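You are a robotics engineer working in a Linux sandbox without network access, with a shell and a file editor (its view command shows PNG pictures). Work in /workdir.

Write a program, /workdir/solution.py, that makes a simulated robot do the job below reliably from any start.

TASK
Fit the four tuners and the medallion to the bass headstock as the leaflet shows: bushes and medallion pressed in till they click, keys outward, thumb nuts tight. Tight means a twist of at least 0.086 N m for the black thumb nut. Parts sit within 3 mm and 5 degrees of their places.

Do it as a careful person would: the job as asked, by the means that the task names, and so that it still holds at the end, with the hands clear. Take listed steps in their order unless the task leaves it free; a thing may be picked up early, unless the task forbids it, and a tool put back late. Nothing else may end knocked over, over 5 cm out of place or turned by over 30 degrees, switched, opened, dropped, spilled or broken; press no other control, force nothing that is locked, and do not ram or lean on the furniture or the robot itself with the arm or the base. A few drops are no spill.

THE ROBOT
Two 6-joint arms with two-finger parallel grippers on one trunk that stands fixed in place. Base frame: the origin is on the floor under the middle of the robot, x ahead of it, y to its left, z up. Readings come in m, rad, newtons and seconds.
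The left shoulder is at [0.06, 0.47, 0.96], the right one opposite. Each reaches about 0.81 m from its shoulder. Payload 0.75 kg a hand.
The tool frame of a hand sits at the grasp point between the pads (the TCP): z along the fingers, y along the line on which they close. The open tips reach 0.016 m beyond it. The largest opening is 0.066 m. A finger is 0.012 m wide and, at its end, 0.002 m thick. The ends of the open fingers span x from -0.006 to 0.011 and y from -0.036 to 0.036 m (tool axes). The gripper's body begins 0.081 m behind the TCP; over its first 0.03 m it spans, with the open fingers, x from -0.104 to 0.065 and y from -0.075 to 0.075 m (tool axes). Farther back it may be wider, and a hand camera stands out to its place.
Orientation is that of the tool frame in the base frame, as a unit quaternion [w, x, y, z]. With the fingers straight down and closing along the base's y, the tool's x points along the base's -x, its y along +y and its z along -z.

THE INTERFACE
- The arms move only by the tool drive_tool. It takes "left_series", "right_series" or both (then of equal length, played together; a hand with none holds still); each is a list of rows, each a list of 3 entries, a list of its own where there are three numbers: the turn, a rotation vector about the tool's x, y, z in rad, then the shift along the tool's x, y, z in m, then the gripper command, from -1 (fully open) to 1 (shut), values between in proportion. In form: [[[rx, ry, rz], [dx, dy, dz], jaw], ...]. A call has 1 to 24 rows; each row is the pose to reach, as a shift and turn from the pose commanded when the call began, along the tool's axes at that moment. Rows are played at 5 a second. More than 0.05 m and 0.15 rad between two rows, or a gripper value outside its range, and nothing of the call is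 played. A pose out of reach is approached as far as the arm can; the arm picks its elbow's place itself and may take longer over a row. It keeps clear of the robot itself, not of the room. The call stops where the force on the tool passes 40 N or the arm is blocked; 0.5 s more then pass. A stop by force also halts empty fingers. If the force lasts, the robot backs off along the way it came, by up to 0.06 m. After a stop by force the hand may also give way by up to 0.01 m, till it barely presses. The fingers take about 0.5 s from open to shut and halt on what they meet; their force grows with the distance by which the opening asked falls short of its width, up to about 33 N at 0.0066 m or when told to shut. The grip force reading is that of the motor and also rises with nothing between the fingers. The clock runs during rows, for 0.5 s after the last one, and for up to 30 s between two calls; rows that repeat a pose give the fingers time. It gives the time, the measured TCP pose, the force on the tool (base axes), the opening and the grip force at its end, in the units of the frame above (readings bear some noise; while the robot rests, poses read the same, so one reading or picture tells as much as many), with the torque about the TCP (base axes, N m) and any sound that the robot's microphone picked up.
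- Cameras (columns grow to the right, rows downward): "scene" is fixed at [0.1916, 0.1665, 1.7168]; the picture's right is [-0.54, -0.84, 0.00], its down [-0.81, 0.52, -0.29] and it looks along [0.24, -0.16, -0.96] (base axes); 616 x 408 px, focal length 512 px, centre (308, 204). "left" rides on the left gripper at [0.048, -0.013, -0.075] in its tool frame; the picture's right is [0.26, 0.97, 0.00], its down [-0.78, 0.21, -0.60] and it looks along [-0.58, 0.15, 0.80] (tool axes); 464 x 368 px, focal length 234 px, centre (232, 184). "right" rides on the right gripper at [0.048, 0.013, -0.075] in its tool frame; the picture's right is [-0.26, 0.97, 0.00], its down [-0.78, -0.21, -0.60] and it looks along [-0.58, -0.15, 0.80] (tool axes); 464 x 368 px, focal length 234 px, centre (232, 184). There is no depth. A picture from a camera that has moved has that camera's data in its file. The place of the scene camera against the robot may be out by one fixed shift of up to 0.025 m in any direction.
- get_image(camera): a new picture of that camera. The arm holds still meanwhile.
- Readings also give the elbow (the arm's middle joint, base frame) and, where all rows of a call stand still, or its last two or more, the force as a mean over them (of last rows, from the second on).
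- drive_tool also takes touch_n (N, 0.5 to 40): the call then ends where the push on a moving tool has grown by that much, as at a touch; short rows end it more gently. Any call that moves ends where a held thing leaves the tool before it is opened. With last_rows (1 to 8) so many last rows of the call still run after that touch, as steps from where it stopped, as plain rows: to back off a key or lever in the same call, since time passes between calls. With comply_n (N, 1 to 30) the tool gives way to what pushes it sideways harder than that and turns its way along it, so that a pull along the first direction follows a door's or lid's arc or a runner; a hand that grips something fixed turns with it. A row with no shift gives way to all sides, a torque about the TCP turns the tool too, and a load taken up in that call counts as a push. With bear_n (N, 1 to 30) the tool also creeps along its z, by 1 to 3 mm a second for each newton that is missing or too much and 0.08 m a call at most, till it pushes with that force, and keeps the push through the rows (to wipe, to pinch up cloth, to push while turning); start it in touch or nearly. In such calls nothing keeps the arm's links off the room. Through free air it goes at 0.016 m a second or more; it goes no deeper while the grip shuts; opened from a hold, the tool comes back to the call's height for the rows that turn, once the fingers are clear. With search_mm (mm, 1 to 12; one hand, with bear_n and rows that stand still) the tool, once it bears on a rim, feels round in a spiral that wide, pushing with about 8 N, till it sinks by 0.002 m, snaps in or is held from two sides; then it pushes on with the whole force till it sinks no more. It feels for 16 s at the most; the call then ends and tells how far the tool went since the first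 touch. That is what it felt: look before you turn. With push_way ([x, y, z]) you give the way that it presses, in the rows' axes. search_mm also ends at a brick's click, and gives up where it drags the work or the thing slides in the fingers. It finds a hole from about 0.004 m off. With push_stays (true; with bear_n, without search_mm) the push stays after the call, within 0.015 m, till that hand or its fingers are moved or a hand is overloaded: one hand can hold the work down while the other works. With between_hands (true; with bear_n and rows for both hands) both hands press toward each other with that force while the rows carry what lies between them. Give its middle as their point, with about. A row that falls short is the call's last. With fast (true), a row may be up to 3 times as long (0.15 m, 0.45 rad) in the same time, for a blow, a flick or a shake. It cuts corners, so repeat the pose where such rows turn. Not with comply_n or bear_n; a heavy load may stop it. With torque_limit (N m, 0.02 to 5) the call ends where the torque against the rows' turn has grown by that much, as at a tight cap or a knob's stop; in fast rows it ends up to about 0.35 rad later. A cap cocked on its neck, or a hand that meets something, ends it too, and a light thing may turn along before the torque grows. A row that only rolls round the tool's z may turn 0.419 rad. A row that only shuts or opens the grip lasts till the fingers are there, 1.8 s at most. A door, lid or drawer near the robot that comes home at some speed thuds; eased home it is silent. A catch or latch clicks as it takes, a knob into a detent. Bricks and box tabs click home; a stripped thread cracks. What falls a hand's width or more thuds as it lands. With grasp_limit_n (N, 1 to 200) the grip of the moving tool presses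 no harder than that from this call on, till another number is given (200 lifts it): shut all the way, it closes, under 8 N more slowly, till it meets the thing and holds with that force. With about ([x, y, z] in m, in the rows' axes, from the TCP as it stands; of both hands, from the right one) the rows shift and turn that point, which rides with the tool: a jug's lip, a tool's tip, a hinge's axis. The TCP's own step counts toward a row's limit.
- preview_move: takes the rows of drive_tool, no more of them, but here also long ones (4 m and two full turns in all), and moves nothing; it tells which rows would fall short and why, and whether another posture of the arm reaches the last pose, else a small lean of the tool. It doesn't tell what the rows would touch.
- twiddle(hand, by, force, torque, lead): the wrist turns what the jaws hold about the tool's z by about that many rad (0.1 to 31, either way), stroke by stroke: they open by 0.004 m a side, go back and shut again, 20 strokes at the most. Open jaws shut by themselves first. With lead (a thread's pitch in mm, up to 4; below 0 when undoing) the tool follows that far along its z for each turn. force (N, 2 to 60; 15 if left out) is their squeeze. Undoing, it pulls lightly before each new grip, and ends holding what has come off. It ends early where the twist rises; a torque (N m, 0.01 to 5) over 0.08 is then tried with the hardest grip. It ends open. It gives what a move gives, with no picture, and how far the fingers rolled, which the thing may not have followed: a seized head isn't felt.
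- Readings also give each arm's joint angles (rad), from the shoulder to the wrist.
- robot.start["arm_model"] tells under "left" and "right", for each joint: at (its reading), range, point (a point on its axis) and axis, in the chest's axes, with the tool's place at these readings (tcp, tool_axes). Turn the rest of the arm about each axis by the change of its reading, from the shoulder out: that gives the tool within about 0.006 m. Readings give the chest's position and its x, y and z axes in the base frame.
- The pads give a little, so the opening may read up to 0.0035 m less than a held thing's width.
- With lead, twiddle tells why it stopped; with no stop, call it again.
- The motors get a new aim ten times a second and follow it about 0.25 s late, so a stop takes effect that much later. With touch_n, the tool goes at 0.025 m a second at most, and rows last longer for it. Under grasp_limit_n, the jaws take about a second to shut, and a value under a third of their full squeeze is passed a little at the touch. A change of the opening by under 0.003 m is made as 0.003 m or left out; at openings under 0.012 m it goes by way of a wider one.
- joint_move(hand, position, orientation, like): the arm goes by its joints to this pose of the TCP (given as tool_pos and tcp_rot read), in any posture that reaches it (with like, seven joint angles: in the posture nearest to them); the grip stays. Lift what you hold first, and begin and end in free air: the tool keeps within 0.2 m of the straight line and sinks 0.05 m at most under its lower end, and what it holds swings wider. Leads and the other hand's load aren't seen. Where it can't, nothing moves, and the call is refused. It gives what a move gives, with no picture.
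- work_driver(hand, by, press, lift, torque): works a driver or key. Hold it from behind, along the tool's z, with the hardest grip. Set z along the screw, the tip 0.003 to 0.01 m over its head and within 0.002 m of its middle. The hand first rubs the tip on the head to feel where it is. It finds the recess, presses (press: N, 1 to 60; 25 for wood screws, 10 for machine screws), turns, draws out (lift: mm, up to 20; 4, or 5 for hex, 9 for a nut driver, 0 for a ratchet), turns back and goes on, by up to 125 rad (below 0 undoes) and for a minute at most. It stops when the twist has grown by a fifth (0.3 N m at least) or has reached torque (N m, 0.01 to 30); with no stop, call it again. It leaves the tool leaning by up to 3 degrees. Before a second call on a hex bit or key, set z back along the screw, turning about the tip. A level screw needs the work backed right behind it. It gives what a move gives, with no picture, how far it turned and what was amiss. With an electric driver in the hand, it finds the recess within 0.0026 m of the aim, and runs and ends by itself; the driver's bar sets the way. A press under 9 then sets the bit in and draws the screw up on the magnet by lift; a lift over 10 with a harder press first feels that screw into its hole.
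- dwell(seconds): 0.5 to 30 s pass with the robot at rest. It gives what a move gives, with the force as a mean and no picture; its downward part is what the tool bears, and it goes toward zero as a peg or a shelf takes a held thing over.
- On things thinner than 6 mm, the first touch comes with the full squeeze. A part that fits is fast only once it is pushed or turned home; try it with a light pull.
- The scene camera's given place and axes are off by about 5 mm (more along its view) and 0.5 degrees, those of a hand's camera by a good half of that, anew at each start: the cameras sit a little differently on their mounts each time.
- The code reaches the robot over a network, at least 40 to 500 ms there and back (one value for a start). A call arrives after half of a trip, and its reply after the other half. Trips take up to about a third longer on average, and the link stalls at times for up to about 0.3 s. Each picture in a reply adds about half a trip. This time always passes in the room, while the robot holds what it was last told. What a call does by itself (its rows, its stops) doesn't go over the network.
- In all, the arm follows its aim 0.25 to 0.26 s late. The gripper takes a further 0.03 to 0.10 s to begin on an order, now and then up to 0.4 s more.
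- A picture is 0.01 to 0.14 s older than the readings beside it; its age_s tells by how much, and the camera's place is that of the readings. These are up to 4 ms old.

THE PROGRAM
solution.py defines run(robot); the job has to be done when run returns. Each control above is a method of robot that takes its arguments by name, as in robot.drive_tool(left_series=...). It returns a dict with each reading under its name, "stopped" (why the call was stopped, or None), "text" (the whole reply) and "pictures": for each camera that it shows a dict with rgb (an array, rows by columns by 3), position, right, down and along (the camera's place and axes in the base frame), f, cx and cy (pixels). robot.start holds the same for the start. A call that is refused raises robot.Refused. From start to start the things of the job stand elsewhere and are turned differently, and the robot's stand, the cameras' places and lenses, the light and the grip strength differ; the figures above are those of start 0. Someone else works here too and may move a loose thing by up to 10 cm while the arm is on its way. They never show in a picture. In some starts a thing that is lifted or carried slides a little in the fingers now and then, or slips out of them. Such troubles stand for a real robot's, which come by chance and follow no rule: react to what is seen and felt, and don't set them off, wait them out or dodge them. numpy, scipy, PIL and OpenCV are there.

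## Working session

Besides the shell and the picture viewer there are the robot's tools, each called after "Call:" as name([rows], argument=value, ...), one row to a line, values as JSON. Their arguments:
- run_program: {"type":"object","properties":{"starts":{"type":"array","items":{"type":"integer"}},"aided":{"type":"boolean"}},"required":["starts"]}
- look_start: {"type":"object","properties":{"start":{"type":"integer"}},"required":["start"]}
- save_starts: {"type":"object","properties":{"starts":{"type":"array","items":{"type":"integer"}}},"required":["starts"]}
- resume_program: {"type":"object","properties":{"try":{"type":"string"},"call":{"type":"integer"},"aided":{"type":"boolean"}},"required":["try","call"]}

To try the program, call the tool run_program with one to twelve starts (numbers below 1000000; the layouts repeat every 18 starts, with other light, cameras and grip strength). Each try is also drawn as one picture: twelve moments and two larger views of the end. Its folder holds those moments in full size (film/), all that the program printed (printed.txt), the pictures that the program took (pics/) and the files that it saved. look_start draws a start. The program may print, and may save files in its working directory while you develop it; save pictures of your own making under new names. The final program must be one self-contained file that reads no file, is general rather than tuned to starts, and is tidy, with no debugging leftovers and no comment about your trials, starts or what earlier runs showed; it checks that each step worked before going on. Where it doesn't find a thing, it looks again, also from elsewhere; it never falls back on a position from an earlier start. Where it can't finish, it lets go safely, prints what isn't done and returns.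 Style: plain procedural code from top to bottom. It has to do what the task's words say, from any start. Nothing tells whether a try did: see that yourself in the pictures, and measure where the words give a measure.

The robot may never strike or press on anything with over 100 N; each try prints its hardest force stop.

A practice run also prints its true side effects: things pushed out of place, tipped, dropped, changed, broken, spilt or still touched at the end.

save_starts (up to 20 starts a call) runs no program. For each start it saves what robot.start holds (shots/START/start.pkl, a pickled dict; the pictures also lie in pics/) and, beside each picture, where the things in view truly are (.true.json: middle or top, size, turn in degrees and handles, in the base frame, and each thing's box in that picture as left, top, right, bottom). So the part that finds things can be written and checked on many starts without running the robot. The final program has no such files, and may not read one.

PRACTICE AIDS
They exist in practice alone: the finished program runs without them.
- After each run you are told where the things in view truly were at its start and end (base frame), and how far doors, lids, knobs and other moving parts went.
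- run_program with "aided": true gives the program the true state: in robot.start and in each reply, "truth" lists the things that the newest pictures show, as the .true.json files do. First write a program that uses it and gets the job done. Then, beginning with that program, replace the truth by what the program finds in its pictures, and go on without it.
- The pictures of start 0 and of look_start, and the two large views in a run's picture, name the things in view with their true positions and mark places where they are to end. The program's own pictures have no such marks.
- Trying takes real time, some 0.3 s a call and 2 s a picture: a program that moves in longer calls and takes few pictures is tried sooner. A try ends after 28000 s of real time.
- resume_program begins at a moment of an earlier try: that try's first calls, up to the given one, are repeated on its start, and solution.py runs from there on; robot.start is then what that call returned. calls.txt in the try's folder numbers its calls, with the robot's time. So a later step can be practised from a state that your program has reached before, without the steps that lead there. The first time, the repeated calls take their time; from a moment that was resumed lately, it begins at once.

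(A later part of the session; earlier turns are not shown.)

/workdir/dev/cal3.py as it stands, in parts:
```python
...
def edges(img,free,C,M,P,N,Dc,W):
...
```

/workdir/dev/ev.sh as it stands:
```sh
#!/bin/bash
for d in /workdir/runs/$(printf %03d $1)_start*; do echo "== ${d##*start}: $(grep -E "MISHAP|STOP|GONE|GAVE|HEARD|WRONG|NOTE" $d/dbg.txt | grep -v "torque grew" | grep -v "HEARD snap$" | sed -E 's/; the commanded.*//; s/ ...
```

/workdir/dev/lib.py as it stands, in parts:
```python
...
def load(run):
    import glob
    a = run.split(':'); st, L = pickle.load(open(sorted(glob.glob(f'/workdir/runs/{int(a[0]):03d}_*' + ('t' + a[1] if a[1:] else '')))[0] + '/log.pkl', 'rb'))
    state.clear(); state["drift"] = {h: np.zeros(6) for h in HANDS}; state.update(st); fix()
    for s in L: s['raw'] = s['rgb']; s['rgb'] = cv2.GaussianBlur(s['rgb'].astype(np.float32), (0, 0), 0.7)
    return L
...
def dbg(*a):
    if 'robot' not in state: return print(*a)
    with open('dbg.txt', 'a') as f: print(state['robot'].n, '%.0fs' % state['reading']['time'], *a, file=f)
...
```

```bash
cd /workdir; grep -l "passed its limit" runs/0[4-6]*/dbg.txt | while read f; do grep -B2 "passed its limit" $f | sed -E 's/stopped in //; s/\(the readings.*//; s/the force on the tool passed its limit at //' | cut -c1-90 | tr '\n' '|' | sed "s#^#${f:5:14} #"; echo; done | cut -c1-420; cat dev/pr2.py
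```

```text
041_start1/dbg 952 1421s twist -0.03 -0.09 0.925|953 1422s twist 0.01 -0.06 0.964|956 1425s STOP row 2 (left hand): 60 N |
041_start17/db 431 694s placed 0.63 truth [0.554, 0.018, 0.777] tilt 90 yaw 180.0|431 694s NOTE askew|444 714s STOP row 1 (right hand): 40 N |--|926 1443s placed 0.65 truth [0.554, 0.018, 0.777] tilt 90 yaw 180.0|926 1443s NOTE askew|935 1457s STOP row 1 (right hand): 40 N |
047_start24/db 321 420s SEEN 6 [-0.4 -1.3  0.3] read [-0.7  0.4  0.4] gap 0.0133 F [-8 -3  9]|323 422s SEEN 12 [-1.6 -1.  -0.2] read [-1.4  0.4 -0.7] gap 0.0136 F [-8 -2 18]|326 426s STOP row 3 (left hand): 40 N |
048_start25/db 1621 2594s peck [-102.2   15.2    1.4] F [ 4  0 -3] gap 0.0211|1622 2595s peck [-107.    13.9   -3.1] F [ 3  0 -3] gap 0.0211|1628 2603s STOP row 4 (left hand): 44 N |
048_start28/db 231 294s press 15 [-1.9  0.6 -2.2] F [-13   1  20] gap 0.0133|232 296s press 18 [-1.9  0.6 -2.3] F [-16  -1  23] gap 0.0133|235 299s STOP row 4 (left hand): 58 N |--|262 327s press 9 [-0.9  0.5 -1.2] F [ 6  1 12] gap 0.0133|263 328s press 12 [-0.9  0.5 -1.4] F [-9 -1 16] gap 0.0133|266 332s STOP row 4 (left hand): 425 N |
049_start25/db 435 597s gap 0.0 [ 6.3 -5.2 30.4]|436 597s peek |439 601s STOP row 3 (left hand): 40 N |
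049_start28/db 258 315s press 6 [-0.3  0.  -2.3] F [-5 -1  8] gap 0.0|258 315s gap 0.0 [-4.4  2.   7.8]|261 318s STOP row 3 (left hand): 45 N |--|288 345s peck [-1.1  0.3 -1.3] F [ 2  0 -1] gap 0.0|289 346s peck [-0.4 -0.  -2. ] F [4 1 1] gap 0.0|292 349s STOP row 3 (left hand): 40 N |--|434 497s press 6 [-0.7  0.  -3.4] F [-4  0  9] gap 0.0|434 497s gap 0.0 [-3.8  2.4  9.3]|437 500s STOP row 3 (left hand): 423 N |--
052_start28/db 106 157s peck [-0.1 -0.   0.2] F [-2  1  1] gap 0.0135|106 157s over [-0.1 -0.   0.2] F [-2  1  1] gap 0.0135|109 160s STOP row 3 (left hand): 100 N |
057_start28/db 428 513s peck [ 0.4 -2.6 -3. ] F [-5 -1  2] gap 0.0117|432 515s TEST g11.4 y-1.6[ 2.9 -3.7 -3. ] 4[-3.6 -3. ] t6 7[-3.6 -3. ] t7|436 519s STOP row 1 (left hand): 40 N |
063_start30/db 558 717s press 5 [-1.6  3.2 -5.8] F [-4  0 11] gap 0.0124|559 717s peek truth [0.554, 0.018, 0.782] tilt 6 yaw -90.0|562 721s STOP row 2 (left hand): 40 N |
063_start33/db 522 692s restage -1.99 [ -81.8  246.   -41.6   -0.    -0.  -160.7]|527 708s sight1 [-0.2  0.3 -0.   0.   0.  -0.5] 0.86|530 712s STOP row 6 (left hand): 48 N |530 712s MISHAP row 6 (left hand): 48 N |--|729 1040s turned 31.4 [ 0.4 -0.1 -0.8] F [2 1 0] gap 0.017|730 1040s peek truth [0.554, 0.111, 0.797] tilt 0 yaw -87.0|734 1045s STOP row 10 (left hand): 88 N |737 1048s STOP row 5 (left hand): 40 N |73
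063_start34/db 656 888s placed 0.6 truth [0.554, 0.111, 0.801] tilt 0 yaw -65.0|656 888s NOTE askew|662 898s STOP row 3 (right hand): 40 N |662 898s MISHAP row 3 (right hand): 40 N |
063_start38/db 655 905s FETCH plate [-61.3 199.2 -41.6  -0.   -0.  108.1] -0.06|660 917s sight1 [-0.2 -0.  -0.   0.   0.1 -0.5] 0.87|663 920s STOP row 4 (left hand): 40 N |663 920s MISHAP row 4 (left hand): 40 N |--|683 955s FETCH plate [-61.2 199.1 -41.6  -0.   -0.  108. ] -0.05|688 967s sight1 [-0.3  0.1 -0.   0.   0.1 -0.5] 0.88|691 970s STOP row 5 (left hand): 40 N |691 970s MISHAP row 5 (left hand): 40 N |--|711
063_start39/db 1532 2677s turned 17.4 [-6.3 17.1 -8.8] F [-8  0 -1] gap 0.0|1533 2677s peek truth [0.554, 0.041, 0.796] tilt 0 yaw -78.0|1537 2683s STOP row 6 (left hand): 90 N |--|1796 3163s turned 16.2 [-2.  16.7 -2. ] F [-5  0 -2] gap 0.0|1797 3163s peek truth [0.554, 0.041, 0.796] tilt 0 yaw -78.0|1801 3170s STOP row 7 (left hand): 54 N |
066_start100/d 390 479s peck [-0.  -2.3  8.3] F [-2  1  1] gap 0.0036|391 480s peck [ 0.1 -2.4  8.5] F [-3 -1  3] gap 0.0036|394 482s STOP row 1 (left hand): 40 N |--|442 558s peck [ 0.4 -1.7  8.8] F [1 0 1] gap 0.0036|443 559s peck [ 0.4 -1.7  8.8] F [-1  0  0] gap 0.0036|446 562s STOP row 1 (left hand): 40 N |--|494 638s peck [ 0.1 -1.4  5.1] F [-3  0  0] gap 0.0037|500 646s sight1 [ 4.2  3.7 -0.  -0.   0.  -6.3] 0
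066_start101/d 773 1099s peck [ 0.6 -0.3  0.9] F [ 0 -1  1] gap 0.0036|779 1106s sight1 [-0.4  2.3 -0.   0.   0.  -2.6] 0.94|788 1120s STOP row 5 (left hand): 40 N |788 1120s MISHAP row 5 (left hand): 40 N |--|837 1202s sight1 [-1.3  1.6 -0.   0.   0.  -1.6] 0.95|846 1218s at [ 0.6 -0.2 11.3] F [-13   0  21] gap 0.0163|849 1220s STOP row 1 (left hand): 40 N |--|1027 1493s peck [-0.2 -0.3  1.9] F [-6  1  1] gap 0.0036
066_start105/d 332 411s sight1 [  6.9   1.3  -0.   -0.    0.  -11.3] 0.95|341 429s at [ 2.7  1.9 16.1] F [-15   2  23] gap 0.0173|344 431s STOP row 1 (left hand): 40 N |
066_start106/d 481 610s peck [ 1.2  0.5 -0.4] F [-2  1  0] gap 0.012|482 611s peck [ 0.7  1.3 -2.6] F [10  1 -1] gap 0.0122|485 614s STOP row 2 (left hand): 40 N |485 614s MISHAP row 2 (left hand): 40 N |
068_start122/d 256 336s press 5 [-0.  -0.1 -0.4] F [0 0 7] gap 0.0126|257 337s press 8 [ 0.  -0.  -0.6] F [-1  0 10] gap 0.0126|260 340s STOP row 2 (left hand): 40 N |--|566 685s press 5 [ 0.5 -0.6 -0.5] F [ 0  0 10] gap 0.0122|567 686s press 8 [ 0.6 -0.7 -1. ] F [-7  0 13] gap 0.0122|570 689s STOP row 2 (left hand): 176 N |
import sys,glob,re
for run in sys.argv[1:]:
  for d in sorted(glob.glob(f'/workdir/runs/{int(run):03d}_start*')):
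    out=[];cur=None
    for l in open(d+'/dbg.txt'):
        w=l.split()
        if len(w)<3: continue
        if w[2]=='CHECKPOINT':
            cur=[] if w[3] in('bush','medallion') else None
            if cur is not None: out.append(cur)
        elif cur is None: continue
        elif w[2]=='placed': cur.append('/')
        elif w[2]=='press':
            if w[3]=='5': cur.append('5')
            else: cur[-1 if cur[-1] not in '!^' else -2]=w[3]
        elif w[2]=='HEARD': cur.append('!' if 'snap' in l else '^')
    print(d.split('/')[-1],' || '.join(' '.join(c) for c in out))
```

```bash
cd /workdir; sed -i 's/^import sys,glob,re/import sys,glob,re/' dev/pr2.py; python dev/pr2.py 66 68; python - <<'E'
import json,glob
f=sorted(glob.glob('/workdir/shots/*/pics/*scene.true.json')+glob.glob('/workdir/shots/*/*scene*.true.json'))[:1]
print(f)
seen=set()
for t in json.load(open(f[0])) if isinstance(json.load(open(f[0])),list) else json.load(open(f[0]))['things']:
    if t['name'] not in seen: seen.add(t['name']); print({k:v for k,v in t.items() if k!='box'})
E
ls v | head -50
```

```text
066_start100 / 11 ! || / 17 ! || / ! 5 || / 20 !
066_start101 / 8 8 ! || / 8 ! || / ! 5 || / 11 !
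066_start102 / 23 ! || / 5 14 ! || / 5 8 ! || / 5 8 ! || / 8 !
066_start103 / / 14 ! || / 11 ! || / 8 11 ! || / 8 ! || / 14 !
066_start104 / 8 5 11 ! || / 14 5 14 / 14 ! || / 5 8 ! || / 14 ! || / 17 !
066_start105 / 11 ! || / 11 ! || / 8 ! || / 14 !
066_start106 / 17 ! || / / 8 ! || / 8 8 17 ! || / / 23 ! || / 11 !
066_start107 / 5 11 ! || / 5 8 ! || / 5 ! 5 || / 14 ! || / 8 !
066_start108 / 11 ! || / 11 ! || / 11 ! || / 5 8 5 / 11 ! || / 11 !
066_start109 / 11 ! || / 5 / 11 ! || / 5 5 14 ! || / 11 !
066_start110 / 5 8 ! || / 8 ! || / 11 ! || / 8 ! || / 17 !
066_start111 / 11 ! || / 8 5 11 ! || / 5 8 ! || / 11 ! || / 14 !
068_start119 / 14 ! || / 8 ! || / 11 ! || / 11 ! || / 8 !
068_start120 / 11 ! || / 11 ! || / 8 8 17 ! || / 8 ! || / 17 !
068_start121 / 14 ! || / 11 14 ! || / 8 ! || / 11 ! || / 14 !
068_start122 / 5 / 8 11 8 / 17 ! || / 14 5 5 / 14 8 5 / 8 14 14 / 14 11 / 14 11 17 ! || / 5 11 ! || / 14 ! || / 17 !
068_start123 / 8 ! || / 17 ! || / 5 8 ! || / 11 ! || / 11 !
068_start124 / 11 ! || / 20 ! || / 11 ! || / 8 ! || / ! 5
068_start125 / 17 ! || / 11 ! || / 8 ! || / 8 ! || / 11 !
068_start126 / 20 ! || / 8 ! || / 14 ! || / 5 5 / 11 ! || / 8 !
068_start127 / 14 ! || / 8 ! || / 11 ! || / 14 ! || / 8 !
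068_start128 / 8 ! || / 14 ! || / 11 ! || / 11 ! || / 8 !
068_start129 / 11 8 / 17 ! || / 17 ! || / 11 14 ! || / 11 ! || / 17 !
068_start130 / 14 ! || / 5 8 8 / 5 14 ! || / 14 ! || / 20 ! || / 5 / 11 !
['/workdir/shots/0/pics/000_scene.true.json']
{'name': 'tuner plate', 'centre': [0.455, 0.162, 0.746], 'size': [0.065, 0.078, 0.012], 'yaw': -78.0, 'tilt': 0, 'foot_top_z': [0.74, 0.753]}
{'name': 'geared string post', 'centre': [0.441, -0.069, 0.769], 'size': [0.023, 0.023, 0.051], 'yaw': -90.0, 'tilt': 0, 'foot_top_z': [0.743, 0.794]}
{'name': 'brass bush', 'centre': [0.361, 0.18, 0.757], 'size': [0.018, 0.017, 0.014], 'yaw': -90.0, 'tilt': 0, 'foot_top_z': [0.75, 0.764]}
{'name': 'black thumb nut', 'centre': [0.361, -0.07, 0.766], 'size': [0.018, 0.017, 0.019], 'yaw': -90.0, 'tilt': 0, 'foot_top_z': [0.757, 0.776]}
R.pkl
leaf.png
leaf.py
m.png
res.npy
s0big.png
sc0.png
sc1.png
sc2.png
```

```bash
cd /workdir; cat > dev/pr3.py <<'E'
import sys,glob,re
import numpy as np
for run in sys.argv[1:]:
  a=run.split(':')
  for d in sorted(glob.glob(f'/workdir/runs/{int(a[0]):03d}_start'+(a[1] if a[1:] else '*'))):
    L=[l.replace('[',' ').replace(']',' ').split() for l in open(d+'/dbg.txt')]
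    kind=None; out=[]; last=None
    for i,w in enumerate(L):
        if len(w)<3: continue
        if w[2]=='CHECKPOINT':
            kind=w[3]
            if kind=='bush': out.append('\n  ')
        if kind!='bush': continue
        if w[2]=='FETCH': out.append(w[4][0]+w[6]+':')
        if w[2]=='over':
            last=w
            if float(w[5])<-1.2: out.append(f'miss({w[3]},{w[4]})')
        if w[2]=='press' and (i+1==len(L) or L[i+1][2] not in('press','HEARD','STOP')):
            ok=L[i-1][2]=='HEARD' or L[i-2][2]=='HEARD'
            out.append(f'{"OK" if ok else "x"}{w[3]}({last[3]},{last[4]}>{w[5]},{w[6]})')
    print(d.split('/')[-1],' '.join(out))
E
python dev/pr3.py 68:122 68:130 68:129 66:106 66:104; sed -n 1,200p src/d_cal.py
```

```text
068_start122 
   l18: miss(-0.,-1.5) miss(-0.3,-0.4) miss(-0.1,-1.4) miss(-0.2,-1.3) x5(0.3,-0.1>-0.4,-1.) miss(-0.9,1.3) miss(-0.8,1.7) x8(0.4,-0.2>-0.1,-1.) miss(-0.8,-0.8) miss(0.2,-0.6) x11(0.4,-0.3>-1.9,-3.2) x8(0.9,-0.4>-0.2,-1.) OK17(0.5,-0.1>-0.2,-1.9) 
   l18: x14(0.1,0.3>-0.3,-1.1) x5(-0.3,-0.1>-0.1,-0.9) x5(-0.2,-0.2>-0.,-0.8) x14(0.4,-0.2>-5.7,-4.2) x8(-0.1,-0.3>-0.4,-1.1) x5(-0.3,0.>-0.3,-1.4) x8(0.,-0.4>-0.6,-1.6) x14(-0.6,-0.1>-0.3,-1.6) x14(0.1,-0.2>-0.1,-1.4) x14(-0.2,-0.1>0.1,-1.5) x11(-0.2,-0.4>5.8,-1.2) miss(-0.5,-1.1) miss(0.3,-0.7) miss(0.3,-0.9) miss(-0.,-0.3) x14(0.4,-0.1>-0.1,-1.5) x11(-0.2,-0.3>-0.8,-1.9) OK17(-0.2,0.2>-0.2,-2.2) 
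   l18: x5(0.6,-0.1>-0.3,-1.1) OK11(0.5,-0.>-0.4,-1.9) 
   l27:
068_start130 
   l18: OK14(-0.7,0.3>0.3,-1.4) 
   l18: x5(-0.7,0.>0.4,-1.) miss(-1.9,-0.7) miss(0.6,-2.8) x8(0.1,-0.2>0.3,-1.) x8(-0.5,0.>0.1,-1.1) x5(-0.2,0.1>0.2,-0.9) miss(0.2,-1.5) miss(0.5,-2.1) OK14(-0.1,-0.1>0.3,-1.5) 
   l18: OK14(0.3,-0.4>0.1,-1.6) 
   l29: OK20(0.3,-0.4>-0.2,-1.6)
068_start129 
   l18: x11(0.3,0.>-0.,-1.) miss(1.1,-1.3) miss(-0.,-1.) miss(-0.1,-0.3) miss(0.1,-1.3) x8(-0.1,-0.2>-1.1,-3.6) OK17(0.4,-0.1>0.3,-1.4) 
   l18: OK17(0.2,0.1>0.6,-1.8) 
   l18: miss(0.7,-1.3) x11(0.3,0.1>-0.3,-1.2) OK14(0.2,-0.1>0.4,-1.3) 
   l29: OK11(0.7,-0.1>0.4,-1.6)
066_start106 
   l18: OK17(0.4,-0.1>-0.1,-1.4) 
   l18: miss(0.6,-2.1) miss(-1.8,-1.4) miss(-0.7,-0.6) miss(0.1,-1.6) OK8(-0.3,0.>-0.2,-1.7) 
   l18: x8(0.8,-0.3>-0.7,-1.) x8(0.8,-0.4>-0.7,-0.9) OK17(-0.2,-0.3>0.7,-2.) 
   l29: OK23(0.1,-0.2>-0.6,-1.9)
066_start104 
   l18: x8(-0.1,0.2>-0.2,-0.9) x5(0.,0.2>0.1,-0.8) OK11(0.6,-0.3>-0.2,-1.8) 
   l18: x14(0.3,-0.>-0.3,-1.2) x5(-0.4,0.3>0.,-1.) x14(-0.3,-0.>-0.1,-1.1) OK14(0.2,-0.1>-0.,-2.1) 
   l18: x5(-0.2,-0.3>-1.1,-4.3) OK8(-0.,-0.>-0.4,-1.7) 
   l26: OK14(0.4,-0.1>-0.5,-1.9)


# ---------------------------------------------------------------- calibration

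def calibrate_mount(hand, shots):
    """Finds how the camera sits on the hand from the outline of the fingers."""
    errors = state["errors"][hand]
    errors[6:] = 0
    first = shots[0]
    shape, eye = finger_shape(first["gap"]), mount(hand)
    normals = outline_pixels(first, eye, shape)[1] * 3
    shifts = np.mgrid[-11:12, -10:11, -14:15].reshape(3, -1).T * MM
    pixels = project(first, eye, shape[:, 0] - shifts[:, None])
    light = np.log(first["rgb"] @ BRIGHT + 10)
    contrast = sample(light, pixels + normals) - sample(light, pixels - normals)
    errors[6:9] = shifts[np.clip(contrast, 0, 0.9).sum(1).argmax()]
    doubt = np.repeat([0.005, 0.005], 3)**-2.0
    inside = cv2.erode(np.ones(light.shape, np.uint8), np.ones((5, 5)), borderValue=0)
    for reach in (7, 5, 3, 2, 2):
        matrix, pull, eye = np.diag(doubt), doubt * errors[6:], mount(hand)
        for shot in shots:
            shape = finger_shape(shot["gap"])
            found, pixels, normals = trace(shot, eye, shape, reach, inside)
            miss, slope = misfit(shot, eye, shape[found, 0], pixels, normals)
            rows = -about(eye[0], shape[found, 0], slope)
            matrix += rows.T * trust(miss) @ rows
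            pull += rows.T * trust(miss) @ miss
        errors[6:] -= np.linalg.solve(matrix, pull)


def dark_spots(shot):
    """The centres and radii, in pixels, of round dark spots on a light ground."""
    grey = shot["rgb"][..., :2].mean(2)
    ground = cv2.morphologyEx(grey, cv2.MORPH_CLOSE, np.ones((41, 41), np.uint8))
    spots = []
    for level in (0.62, 0.72, 0.52, 0.8):
        for contour in cv2.findContours((grey < level * ground).astype(np.uint8), cv2.RETR_LIST, cv2.CHAIN_APPROX_NONE)[0]:
            if 18 <= len(contour) <= 160 and cv2.contourArea(contour, True) < 0:
                (x, y), (narrow, wide), _ = cv2.fitEllipse(contour)
                is_round = narrow > 0.5 * wide and abs(cv2.contourArea(contour) / (np.pi * narrow * wide / 4) - 1) < 0.04
                if is_round and all(np.hypot(x - a, y - b) > r for a, b, r in spots):
                    spots.append((x, y, wide / 2))
    return np.array(spots).reshape(-1, 3)


def spot_head(shot):
    """Finds the headstock by the pattern of its four holes: gives its pose and the holes' pixels, or None."""
    spots, eye = dark_spots(shot), camera(shot)
    flat = (on_level(shot, spots[:, :2], eye[0][2] - 1) - eye[0])[:, :2] @ [1, 1j]
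    pattern = HOLES @ [1, 1j] * MM
    best, best_cost = None, np.inf
    for i, j in np.argwhere(~np.eye(len(spots), dtype=bool)):
        factor, middle = (flat[i] - flat[j]) / (pattern[1] - pattern[2]), (flat[i] + flat[j]) / 2
        drop = 1 / abs(factor)
        gaps = abs((middle + factor * pattern)[:, None] - flat) * drop
        if gaps.min(1).max() > 7 * MM:
            continue
        pose = pose_at(eye[0] + drop * np.array([middle.real, middle.imag, -1]), rot_z(np.angle(factor)))
        holes = spots[gaps.argmin(1)]
        depths = (np.array([spot_on(pose, *hole) for hole in HOLES]) - eye[0]) @ eye[1][:, 2]
        if abs(holes[:, 2] * depths / shot["f"] / MM / HOLE_RADIUS - 1.03).max() > 0.3:
            continue
        probes = np.array([[spot_on(pose, x, y) for x in range(-12, 13, 4)] for y in (0, -100, 100)])
        face, neck, beyond = np.median(sample(shot["rgb"], project(shot, eye, probes)), 1)
        cost = gaps.min(1).max() / MM + (norm(neck - face) - norm(beyond - face)) / 10
        if cost < best_cost:
            best, best_cost = (pose, holes[:, :2]), cost
    return best


def adjust(shots):
    """Fits the joints' errors and the headstock's pose to all that the shots show of the headstock."""
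    doubt = np.r_[np.tile([1, 1, 1, 3, 3, 3], 2) * DEG, 1, 1, 1, 1]**-2.0
    slack_doubt = (np.repeat([0.05, 0.15], 3) * DEG)**-2.0
    for _ in range(4):
        matrix = np.diag(doubt)
        pull = doubt * np.r_[state["errors"]["left"][:6], state["errors"]["right"][:6], np.zeros(4)]
        own_fits = []
        for shot in shots:
            marks, pixels, normals = shot["marks"]
            points = spot_on(state["head"]) + marks @ state["head"][:3, :3].T
            place, _, jacobian = shot_chain(shot)
            miss, slope = misfit(shot, camera(shot), points, pixels, normals)
            weights = trust(miss)
            own = -about(place, points, slope) @ jacobian
            rows = np.c_[own * (shot["hand"] == "left"), own * (shot["hand"] == "right"),
                         about(spot_on(state["head"]), points, slope)[:, [0, 1, 2, 5]]]
            own_matrix = own.T * weights @ own + np.diag(slack_doubt)
            link = own.T * weights @ rows
            own_step = np.linalg.solve(own_matrix, own.T * weights @ miss + slack_doubt * shot["slack"])
            own_link = np.linalg.solve(own_matrix, link)
            matrix += rows.T * weights @ rows - link.T @ own_link
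            pull += rows.T * weights @ miss - link.T @ own_step
            own_fits.append((own_step, own_link))
            shot["miss"] = miss
        step = -np.linalg.solve(matrix, pull)
        state["errors"]["left"][:6] += step[:6]
        state["errors"]["right"][:6] += step[6:12]
        state["head"] = moved(state["head"], np.r_[step[12:15], 0, 0, step[15]])
        for shot, (own_step, own_link) in zip(shots, own_fits):
            shot["slack"] -= own_step + own_link @ step


def match_holes(shot):
    """Pairs the holes, where they are expected but for a common shift, with dark spots."""
    spots, eye = dark_spots(shot), camera(shot)
    places = np.array([spot_on(state["head"], *hole) for hole in HOLES])
    expected = project(shot, eye, places)
    radii = HOLE_RADIUS * MM * shot["f"] / ((places - eye[0]) @ eye[1][:, 2])
    shifts = spots[:, :2] - expected[:, None]
    alike = (abs(spots[:, 2] / radii[:, None] - 1.03) < 0.3) & (norm(shifts) < 50)
    pairings = [np.argwhere(alike & (norm(shifts - shift) < 0.8 * radii[:, None])) for shift in shifts[alike]]
    pairs = max(pairings, key=len, default=np.zeros((0, 2), int))
    return pairs[:, 0], spots[pairs[:, 1], :2]


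def mark_holes(shot):
    """Notes where a shot shows the headstock's holes; tells whether it does."""
    sighting = spot_head(shot)
    if sighting and norm(spot_on(sighting[0]) - spot_on(state.setdefault("head", sighting[0]))) < 0.08:
        pose, pixels = sighting
        holes = np.arange(4)[::1 if abs(wrap(turn_of(pose) - turn_of(state["head"]))) < np.pi / 2 else -1]
    elif "head" in state:
        holes, pixels = match_holes(shot)
    else:
        return False
    marks = np.c_[HOLES * MM, np.zeros(4)][holes]
    shot["marks"] = (np.repeat(marks, 2, 0), np.repeat(pixels, 2, 0), np.tile(np.eye(2), (len(holes), 1)))
    return len(holes) >= 3


def calibrate_arms(shots):
    for reach in (8, 4, 2, 2):
        for shot in shots:
            found, pixels, normals = trace(shot, camera(shot), posed(ALL_HOLES, state["head"]), reach, clear_view(shot))
            shot["marks"] = (ALL_HOLES[found, 0], pixels, normals)
        adjust(shots)
```

```bash
cd /workdir; cat > dev/pr4.py <<'E'
import sys,glob,re,pickle
import numpy as np
P=[]
for run in sys.argv[1:]:
  for d in sorted(glob.glob(f'/workdir/runs/{int(run):03d}_start*')):
    try: L=[l.replace('[',' ').replace(']',' ').split() for l in open(d+'/dbg.txt')]
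    except: continue
    kind=None; cur=None; clicked=False
    for i,w in enumerate(L):
        if len(w)<3: continue
        if w[2]=='CHECKPOINT': kind=w[3]; b=int(w[0])
        if kind!='bush': continue
        if w[2]=='over': cur=dict(d=d[14:],b=b,over=np.array(w[3:6],float),gap=float(w[-1])*1e3,steps=[],ok=False,n=int(w[0])); P.append(cur)
        if w[2]=='HEARD' and 'snap' in w and cur: cur['ok']=True
        if w[2]=='press' and cur: cur['steps'].append((int(w[3]),*map(float,w[4:7])))
pickle.dump(P,open('/tmp/P.pkl','wb'))
Q=[p for p in P if p['steps']]
print(len(P),'landings',len(Q),'presses',sum(p['ok'] for p in Q),'ok')
for p in Q:
    s=p['steps'][-1]
    if s[3]<-2.6 or abs(s[2])>1.5: print(p['d'],p['n'],'OK' if p['ok'] else 'x',p['over'],p['gap'],' '.join('%d(%.1f,%.1f,%.1f)'%s for s in p['steps']))
E
grep -c "RIM_GAP = 12.4" runs/06[0-8]_start*/solution.py | grep -v ":0" | cut -c6-8 | uniq -c; python dev/pr4.py 63 64 65 66 68
```

```text
      1 060
      1 061
      1 062
     12 063
      1 064
      1 065
     12 066
     12 067
     12 068
492 landings 250 presses 142 ok
063_start30 557 x [-0.4  0.4  1.9] 12.9 5(-1.6,3.2,-5.8)
063_start30 572 OK [-0.5  0.2  2.4] 13.299999999999999 5(-0.6,0.4,-3.1)
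063_start32 480 x [-0.   0.4  4.1] 12.200000000000001 5(-2.2,-0.0,-4.2)
063_start32 778 x [ 0.7 -0.3  7.5] 12.200000000000001 5(-2.8,-0.1,-7.6)
063_start34 257 x [-0.5  0.4  6.3] 12.200000000000001 5(-1.9,-0.3,-6.6)
063_start35 180 x [ 0.4  0.  -0.5] 12.9 5(-0.1,-0.4,-0.3) 8(-0.6,-1.8,-2.0)
063_start37 330 x [ 1.  -0.2  0.1] 12.200000000000001 5(-0.6,-2.7,-2.6)
063_start37 369 OK [ 0.3 -0.3  0.4] 12.8 5(0.1,-0.2,-0.4) 8(0.0,-0.2,-0.4) 11(-1.4,-1.5,-3.7)
063_start37 564 x [ 0.1 -0.4  0.6] 12.5 5(0.3,-0.0,-0.4) 8(0.2,0.2,-0.6) 11(0.1,0.2,-0.7) 14(-3.0,-3.9,-4.4)
063_start38 136 x [-0.   0.2 -0. ] 12.3 5(-1.9,-1.2,-2.7)
063_start40 292 x [ 0.2 -0.3  0.6] 12.200000000000001 5(-2.0,-0.2,-3.3)
063_start40 470 OK [ 0.4 -0.1  0.2] 12.9 5(-0.4,-0.0,-0.2) 8(-0.7,0.1,-0.2) 11(-2.6,-2.4,-3.8)
066_start104 307 x [-0.2 -0.3  1.7] 12.200000000000001 5(-1.6,-1.1,-4.3)
066_start107 125 x [ 0.3  0.  -0.2] 12.6 5(-2.3,-1.5,-3.5)
066_start107 191 x [-0.3  0.1  2.1] 12.200000000000001 5(-1.6,-0.0,-2.7)
066_start108 336 x [ 0.6 -0.1  3.6] 12.5 5(-0.8,0.4,-3.0)
066_start111 409 OK [ 0.5 -0.4 -0.3] 12.6 5(0.3,0.0,-0.3) 8(-0.0,-0.4,-0.5) 11(-1.5,-2.1,-3.8)
068_start121 213 x [ 0.1 -0.2 -0.1] 12.1 5(0.1,-0.0,-0.3) 8(0.7,-0.5,-0.8) 11(-0.8,-2.4,-1.9)
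068_start122 255 x [ 0.4 -0.3  0.3] 12.6 5(-0.0,-0.1,-0.4) 8(0.0,-0.0,-0.6) 11(-2.0,-1.9,-3.2)
068_start122 420 x [ 0.4 -0.2  0.2] 13.0 5(-0.1,-0.1,-0.3) 8(-0.2,-0.1,-0.6) 11(-0.1,-0.1,-0.8) 14(-2.2,-5.7,-4.2)
068_start122 565 x [-0.2 -0.4  0.1] 12.200000000000001 5(0.5,-0.6,-0.5) 8(0.6,-0.7,-1.0) 11(-2.5,5.8,-1.2)
068_start123 173 OK [ 0.6 -0.2 -0.1] 12.200000000000001 5(-0.2,0.1,-0.2) 8(-0.3,0.3,-0.7) 11(-0.1,0.3,-0.8) 14(-0.4,0.4,-1.0) 17(-1.0,-1.8,-2.8)
068_start123 251 x [-0.4 -0.2  2.4] 12.200000000000001 5(-2.9,-0.4,-6.0)
068_start126 374 x [ 0.6 -0.2  6.5] 12.6 5(-2.2,-1.2,-6.2)
068_start129 164 x [-0.1 -0.2  1. ] 12.200000000000001 5(0.4,-0.3,-0.3) 8(-1.5,-1.1,-3.6)
```

```bash
cd /workdir; cat > /tmp/a.py <<'E'
import pickle,numpy as np
P=pickle.load(open('/tmp/P.pkl','rb'))
c=np.array([0.276,0.961]); l=np.array([0.961,-0.276])
Q=[p for p in P if p['steps'] and p['over'][2]<1.0]
print(len(Q))
def stat(name,key,edges):
    v=np.array([key(p) for p in Q]); ok=np.array([p['ok'] for p in Q]); sk=np.array([p['steps'][-1][3]<-2.5 or abs(p['steps'][-1][2])>1.5 for p in Q])
    print(name,' | '.join(f'{a}..{b}: n{m.sum()} ok{ok[m].sum()} sk{sk[m].sum()}' for a,b in zip(edges,edges[1:]) for m in [(v>=a)&(v<b)]))
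stat('close',lambda p:p['over'][:2]@c,[-1,-.3,-.15,0,.15,.3,1])
stat('lean',lambda p:p['over'][:2]@l,[-2,-.4,0,.3,.6,2])
stat('z',lambda p:p['over'][2],[-2,-.3,0,.3,.6,1])
stat('gap',lambda p:p['gap'],[11,12.15,12.35,12.65,12.95,14])
for f in (5,8,11,14,17):
    for ok in (True,False):
        S=np.array([s[1:] for p in Q if p['ok']==ok for s in p['steps'][:-1] if s[0]==f])
        if len(S): print(f,ok,len(S),'lean %.2f±%.2f close %.2f±%.2f z %.2f±%.2f'%((S[:,:2]@l).mean(),(S[:,:2]@l).std(),(S[:,:2]@c).mean(),(S[:,:2]@c).std(),S[:,2].mean(),S[:,2].std()))
for ok in (True,False):
    S=np.array([p['steps'][-1][1:] for p in Q if p['ok']==ok]); print('last',ok,len(S),np.percentile(S[:,:2]@c,[10,25,50,75,90]).round(2),np.percentile(S[:,:2]@l,[10,25,50,75,90]).round(2))
M=[p for p in P if not p['steps'] and p['over'][2]<-1.2]
print('misses',len(M),np.percentile([p['over'][:2]@c for p in M],[10,25,50,75,90]).round(2),np.percentile([p['over'][:2]@l for p in M],[10,25,50,75,90]).round(2))
E
python /tmp/a.py; grep -n "side slack" src/*.py; sed -n 1,80p src/c_see.py
```

```text
213
close -1..-0.3: n22 ok11 sk2 | -0.3..-0.15: n38 ok20 sk5 | -0.15..0: n47 ok29 sk2 | 0..0.15: n57 ok40 sk4 | 0.15..0.3: n31 ok19 sk1 | 0.3..1: n18 ok14 sk0
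lean -2..-0.4: n17 ok6 sk0 | -0.4..0: n50 ok23 sk2 | 0..0.3: n60 ok37 sk4 | 0.3..0.6: n58 ok46 sk6 | 0.6..2: n28 ok21 sk2
z -2..-0.3: n27 ok15 sk1 | -0.3..0: n38 ok31 sk4 | 0..0.3: n41 ok31 sk5 | 0.3..0.6: n50 ok27 sk2 | 0.6..1: n57 ok29 sk2
gap 11..12.15: n33 ok22 sk1 | 12.15..12.35: n79 ok38 sk5 | 12.35..12.65: n59 ok43 sk4 | 12.65..12.95: n31 ok25 sk3 | 12.95..14: n11 ok5 sk1
5 True 129 lean 0.03±0.24 close 0.03±0.17 z -0.30±0.19
5 False 57 lean 0.04±0.26 close -0.05±0.23 z -0.51±0.19
8 True 99 lean 0.08±0.30 close 0.04±0.20 z -0.51±0.20
8 False 33 lean 0.06±0.29 close -0.05±0.23 z -0.74±0.21
11 True 48 lean 0.03±0.35 close 0.04±0.21 z -0.65±0.24
11 False 21 lean 0.04±0.22 close -0.09±0.23 z -0.89±0.23
14 True 21 lean -0.12±0.26 close 0.01±0.28 z -0.72±0.27
14 False 8 lean 0.17±0.19 close -0.13±0.22 z -0.96±0.32
17 True 9 lean -0.17±0.29 close 0.04±0.26 z -0.77±0.28
17 False 8 lean 0.14±0.19 close -0.12±0.17 z -1.05±0.31
last True 133 [-0.41 -0.1   0.11  0.29  0.41] [-0.49 -0.28 -0.08  0.18  0.32]
last False 80 [-1.61 -0.53 -0.19  0.1   0.3 ] [-1.04 -0.23  0.03  0.42  0.59]
misses 73 [-1.85 -1.51 -1.17 -0.52  1.26] [-0.81 -0.3   0.1   0.45  1.04]
src/e_survey.py:121:        state["side slack"][shot["hand"]] = slack_in(shot)
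src/j_post.py:30:            shot, here = {**take(other), "slack": state["side slack"][other]}, where(hand, spot_on(held))
src/m_job.py:115:    state.update({"robot": robot, "reading": robot.start, "clicks": 0, "at work": HANDS[0], "told": {}, "side slack": {},


# ---------------------------------------------------------------- shapes
# A shape is a list of edge points, each with its outward normal, its tangent and the colour
# in which the inside exceeds the outside. A thing's pose is a 4 x 4 matrix.

BRIGHT = np.array([0.4, 0.5, 0.1])
DARK = -BRIGHT
ANY = np.zeros(3)


def curve(points, tangents, z, tint):
    """A level outline in mm, running anticlockwise round its inside."""
    tangents = np.c_[tangents / norm(tangents)[:, None], np.zeros(len(points))]
    points = np.c_[points, np.full(len(points), z)] * MM
    return np.stack([points, np.cross(tangents, UP), tangents, np.tile(tint, (len(points), 1))], 1)


def ring(radius, tint, centre=(0, 0), z=0, count=32):
    angles = np.arange(count) * 2 * np.pi / count
    spokes = np.c_[np.cos(angles), np.sin(angles)]
    return curve(centre + spokes * radius, spokes[:, ::-1] * [-1, 1] * radius, z, tint)


def line(a, b, tint, z=0, count=12):
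    return curve(np.linspace(a, b, count), np.tile(np.subtract(b, a), (count, 1)), z, tint)


def smooth_outline(points, tint, z=0):
    lengths = np.r_[0, np.cumsum(norm(np.diff(points, axis=0)))]
    spline, along = CubicSpline(lengths, points), np.arange(2, lengths[-1] - 2, 3)
    return curve(spline(along), spline(along, 1), z, tint)


def pose_at(place, axes=np.eye(3)):
    return np.block([[axes, np.reshape(place, (3, 1))], [np.zeros(3), 1]])


def posed(shape, pose):
    result = shape.copy()
    result[:, :3] = shape[:, :3] @ pose[:3, :3].T
    result[:, 0] += pose[:3, 3]
    return result


def spot_on(pose, x=0, y=0, z=0):
    """The place of a thing's point, given in mm along its own axes."""
    return pose[:3] @ [x * MM, y * MM, z * MM, 1]


def turn_of(pose):
    return np.arctan2(pose[1, 0], pose[0, 0])


def moved(pose, step):
    """A pose shifted by the first three numbers and turned about its origin by the last three."""
    return pose_at(spot_on(pose) + step[:3], rot(step[3:]) @ pose[:3, :3])


HOLES = np.array([[21, 25], [21, -45], [-21, 45], [-21, -25]])
HOLE_RADIUS = 8.85
MEDALLION_HOLE = np.array([0, -87])
HEAD_OUTLINE = smooth_outline([
    (-21, -104.2), (-22.7, -93.9), (-26.5, -86.5), (-33.8, -80.1), (-38.7, -72.5), (-41.1, -62.5), (-41.9, -50),
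    (-42.4, -25), (-42.6, 0), (-42.6, 30), (-42.9, 50), (-43, 60), (-42.3, 68.8), (-39.7, 76.2), (-34.5, 80.8),
    (-26.3, 82.5), (-15.1, 80.7), (-3.7, 80.2), (6.2, 81.8), (16.2, 83.6), (27.5, 82.4), (34.4, 79.8), (39.6, 74.9),
    (42.1, 68.7), (43.1, 60), (42.9, 50), (42.6, 30), (42.6, 0), (42.6, -25), (42.3, -50), (41.6, -62.5),
    (38.9, -72.8), (33.2, -81), (26.4, -87), (22.6, -94), (20.9, -104.2)], ANY)
HOLE_RINGS = {tuple(hole): ring(HOLE_RADIUS, DARK, hole) for hole in HOLES}
HOLE_RINGS[tuple(MEDALLION_HOLE)] = ring(2.8, DARK, MEDALLION_HOLE, count=12)
ALL_HOLES = np.concatenate(list(HOLE_RINGS.values()))
BARE_HEAD = np.r_[HEAD_OUTLINE, ALL_HOLES]

STUD_OFFSET = 23.05
STUD_HEIGHT = 14
WORM = (0, -16.5, 6.5)
KEY_EDGE = np.array([(-14, 4), (-11, 9.6), (-6.5, 14.6), (0, 16.5), (7, 13.6), (11.8, 7.3)])
KEY_MIDDLE = np.array([49, -16.5, 7.5])
KEY_OUTLINE = smooth_outline(np.r_[KEY_EDGE * [1, -1], [(13.3, 0)], KEY_EDGE[::-1]], ANY)
KEY = np.r_[KEY_OUTLINE, line((-33, -2.2), (-18, -2.2), ANY, -1, 8), line((-18, 2.2), (-33, 2.2), ANY, -1, 8)]
```

```bash
cd /workdir; for f in runs/0[4-6]*/dbg.txt; do awk -v r=${f:5:12} '/CHECKPOINT/{k=$4} /left the tool/ && /STOP/{print r,k,$1,$7,"| prev:",p} {if($3!="STOP")p=$3" "$4}' $f; done | sed 's#/d[bg]* # #; s#/ # #' | column -t | cut -c1-70; grep -B6 -A12 "HEARD pop" runs/068_start128/dbg.txt | cut -c1-110 | grep -v peck | head -30
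```

```text
1195 1998s HEARD pop
1197 2000s hold [-0.   0.1  0.  -0.   0.  -0.2] 0.8 tilt 0.8 gap 0.0212 
1197 2000s askew 3.6
1198 2002s HEARD snap
1206 2009s head [ 0.1  0.2  0.   0.  -0.   0.1] 0.75
1206 2009s sight3 [-0.1  0.6  1.1  0.   0.  -0. ] 0.64
1206 2009s sight3 [-1.5  0.8 -0.9  0.  -0.  -0. ] 0.28
1206 2009s placed 0.72 
1206 2009s CHECKPOINT post
1214 2019s sight3 [ 0.5  0.5 -0.9 -0.   0.  -0. ] 0.84
1214 2019s FETCH post right lean 32bash: column: command not found
```

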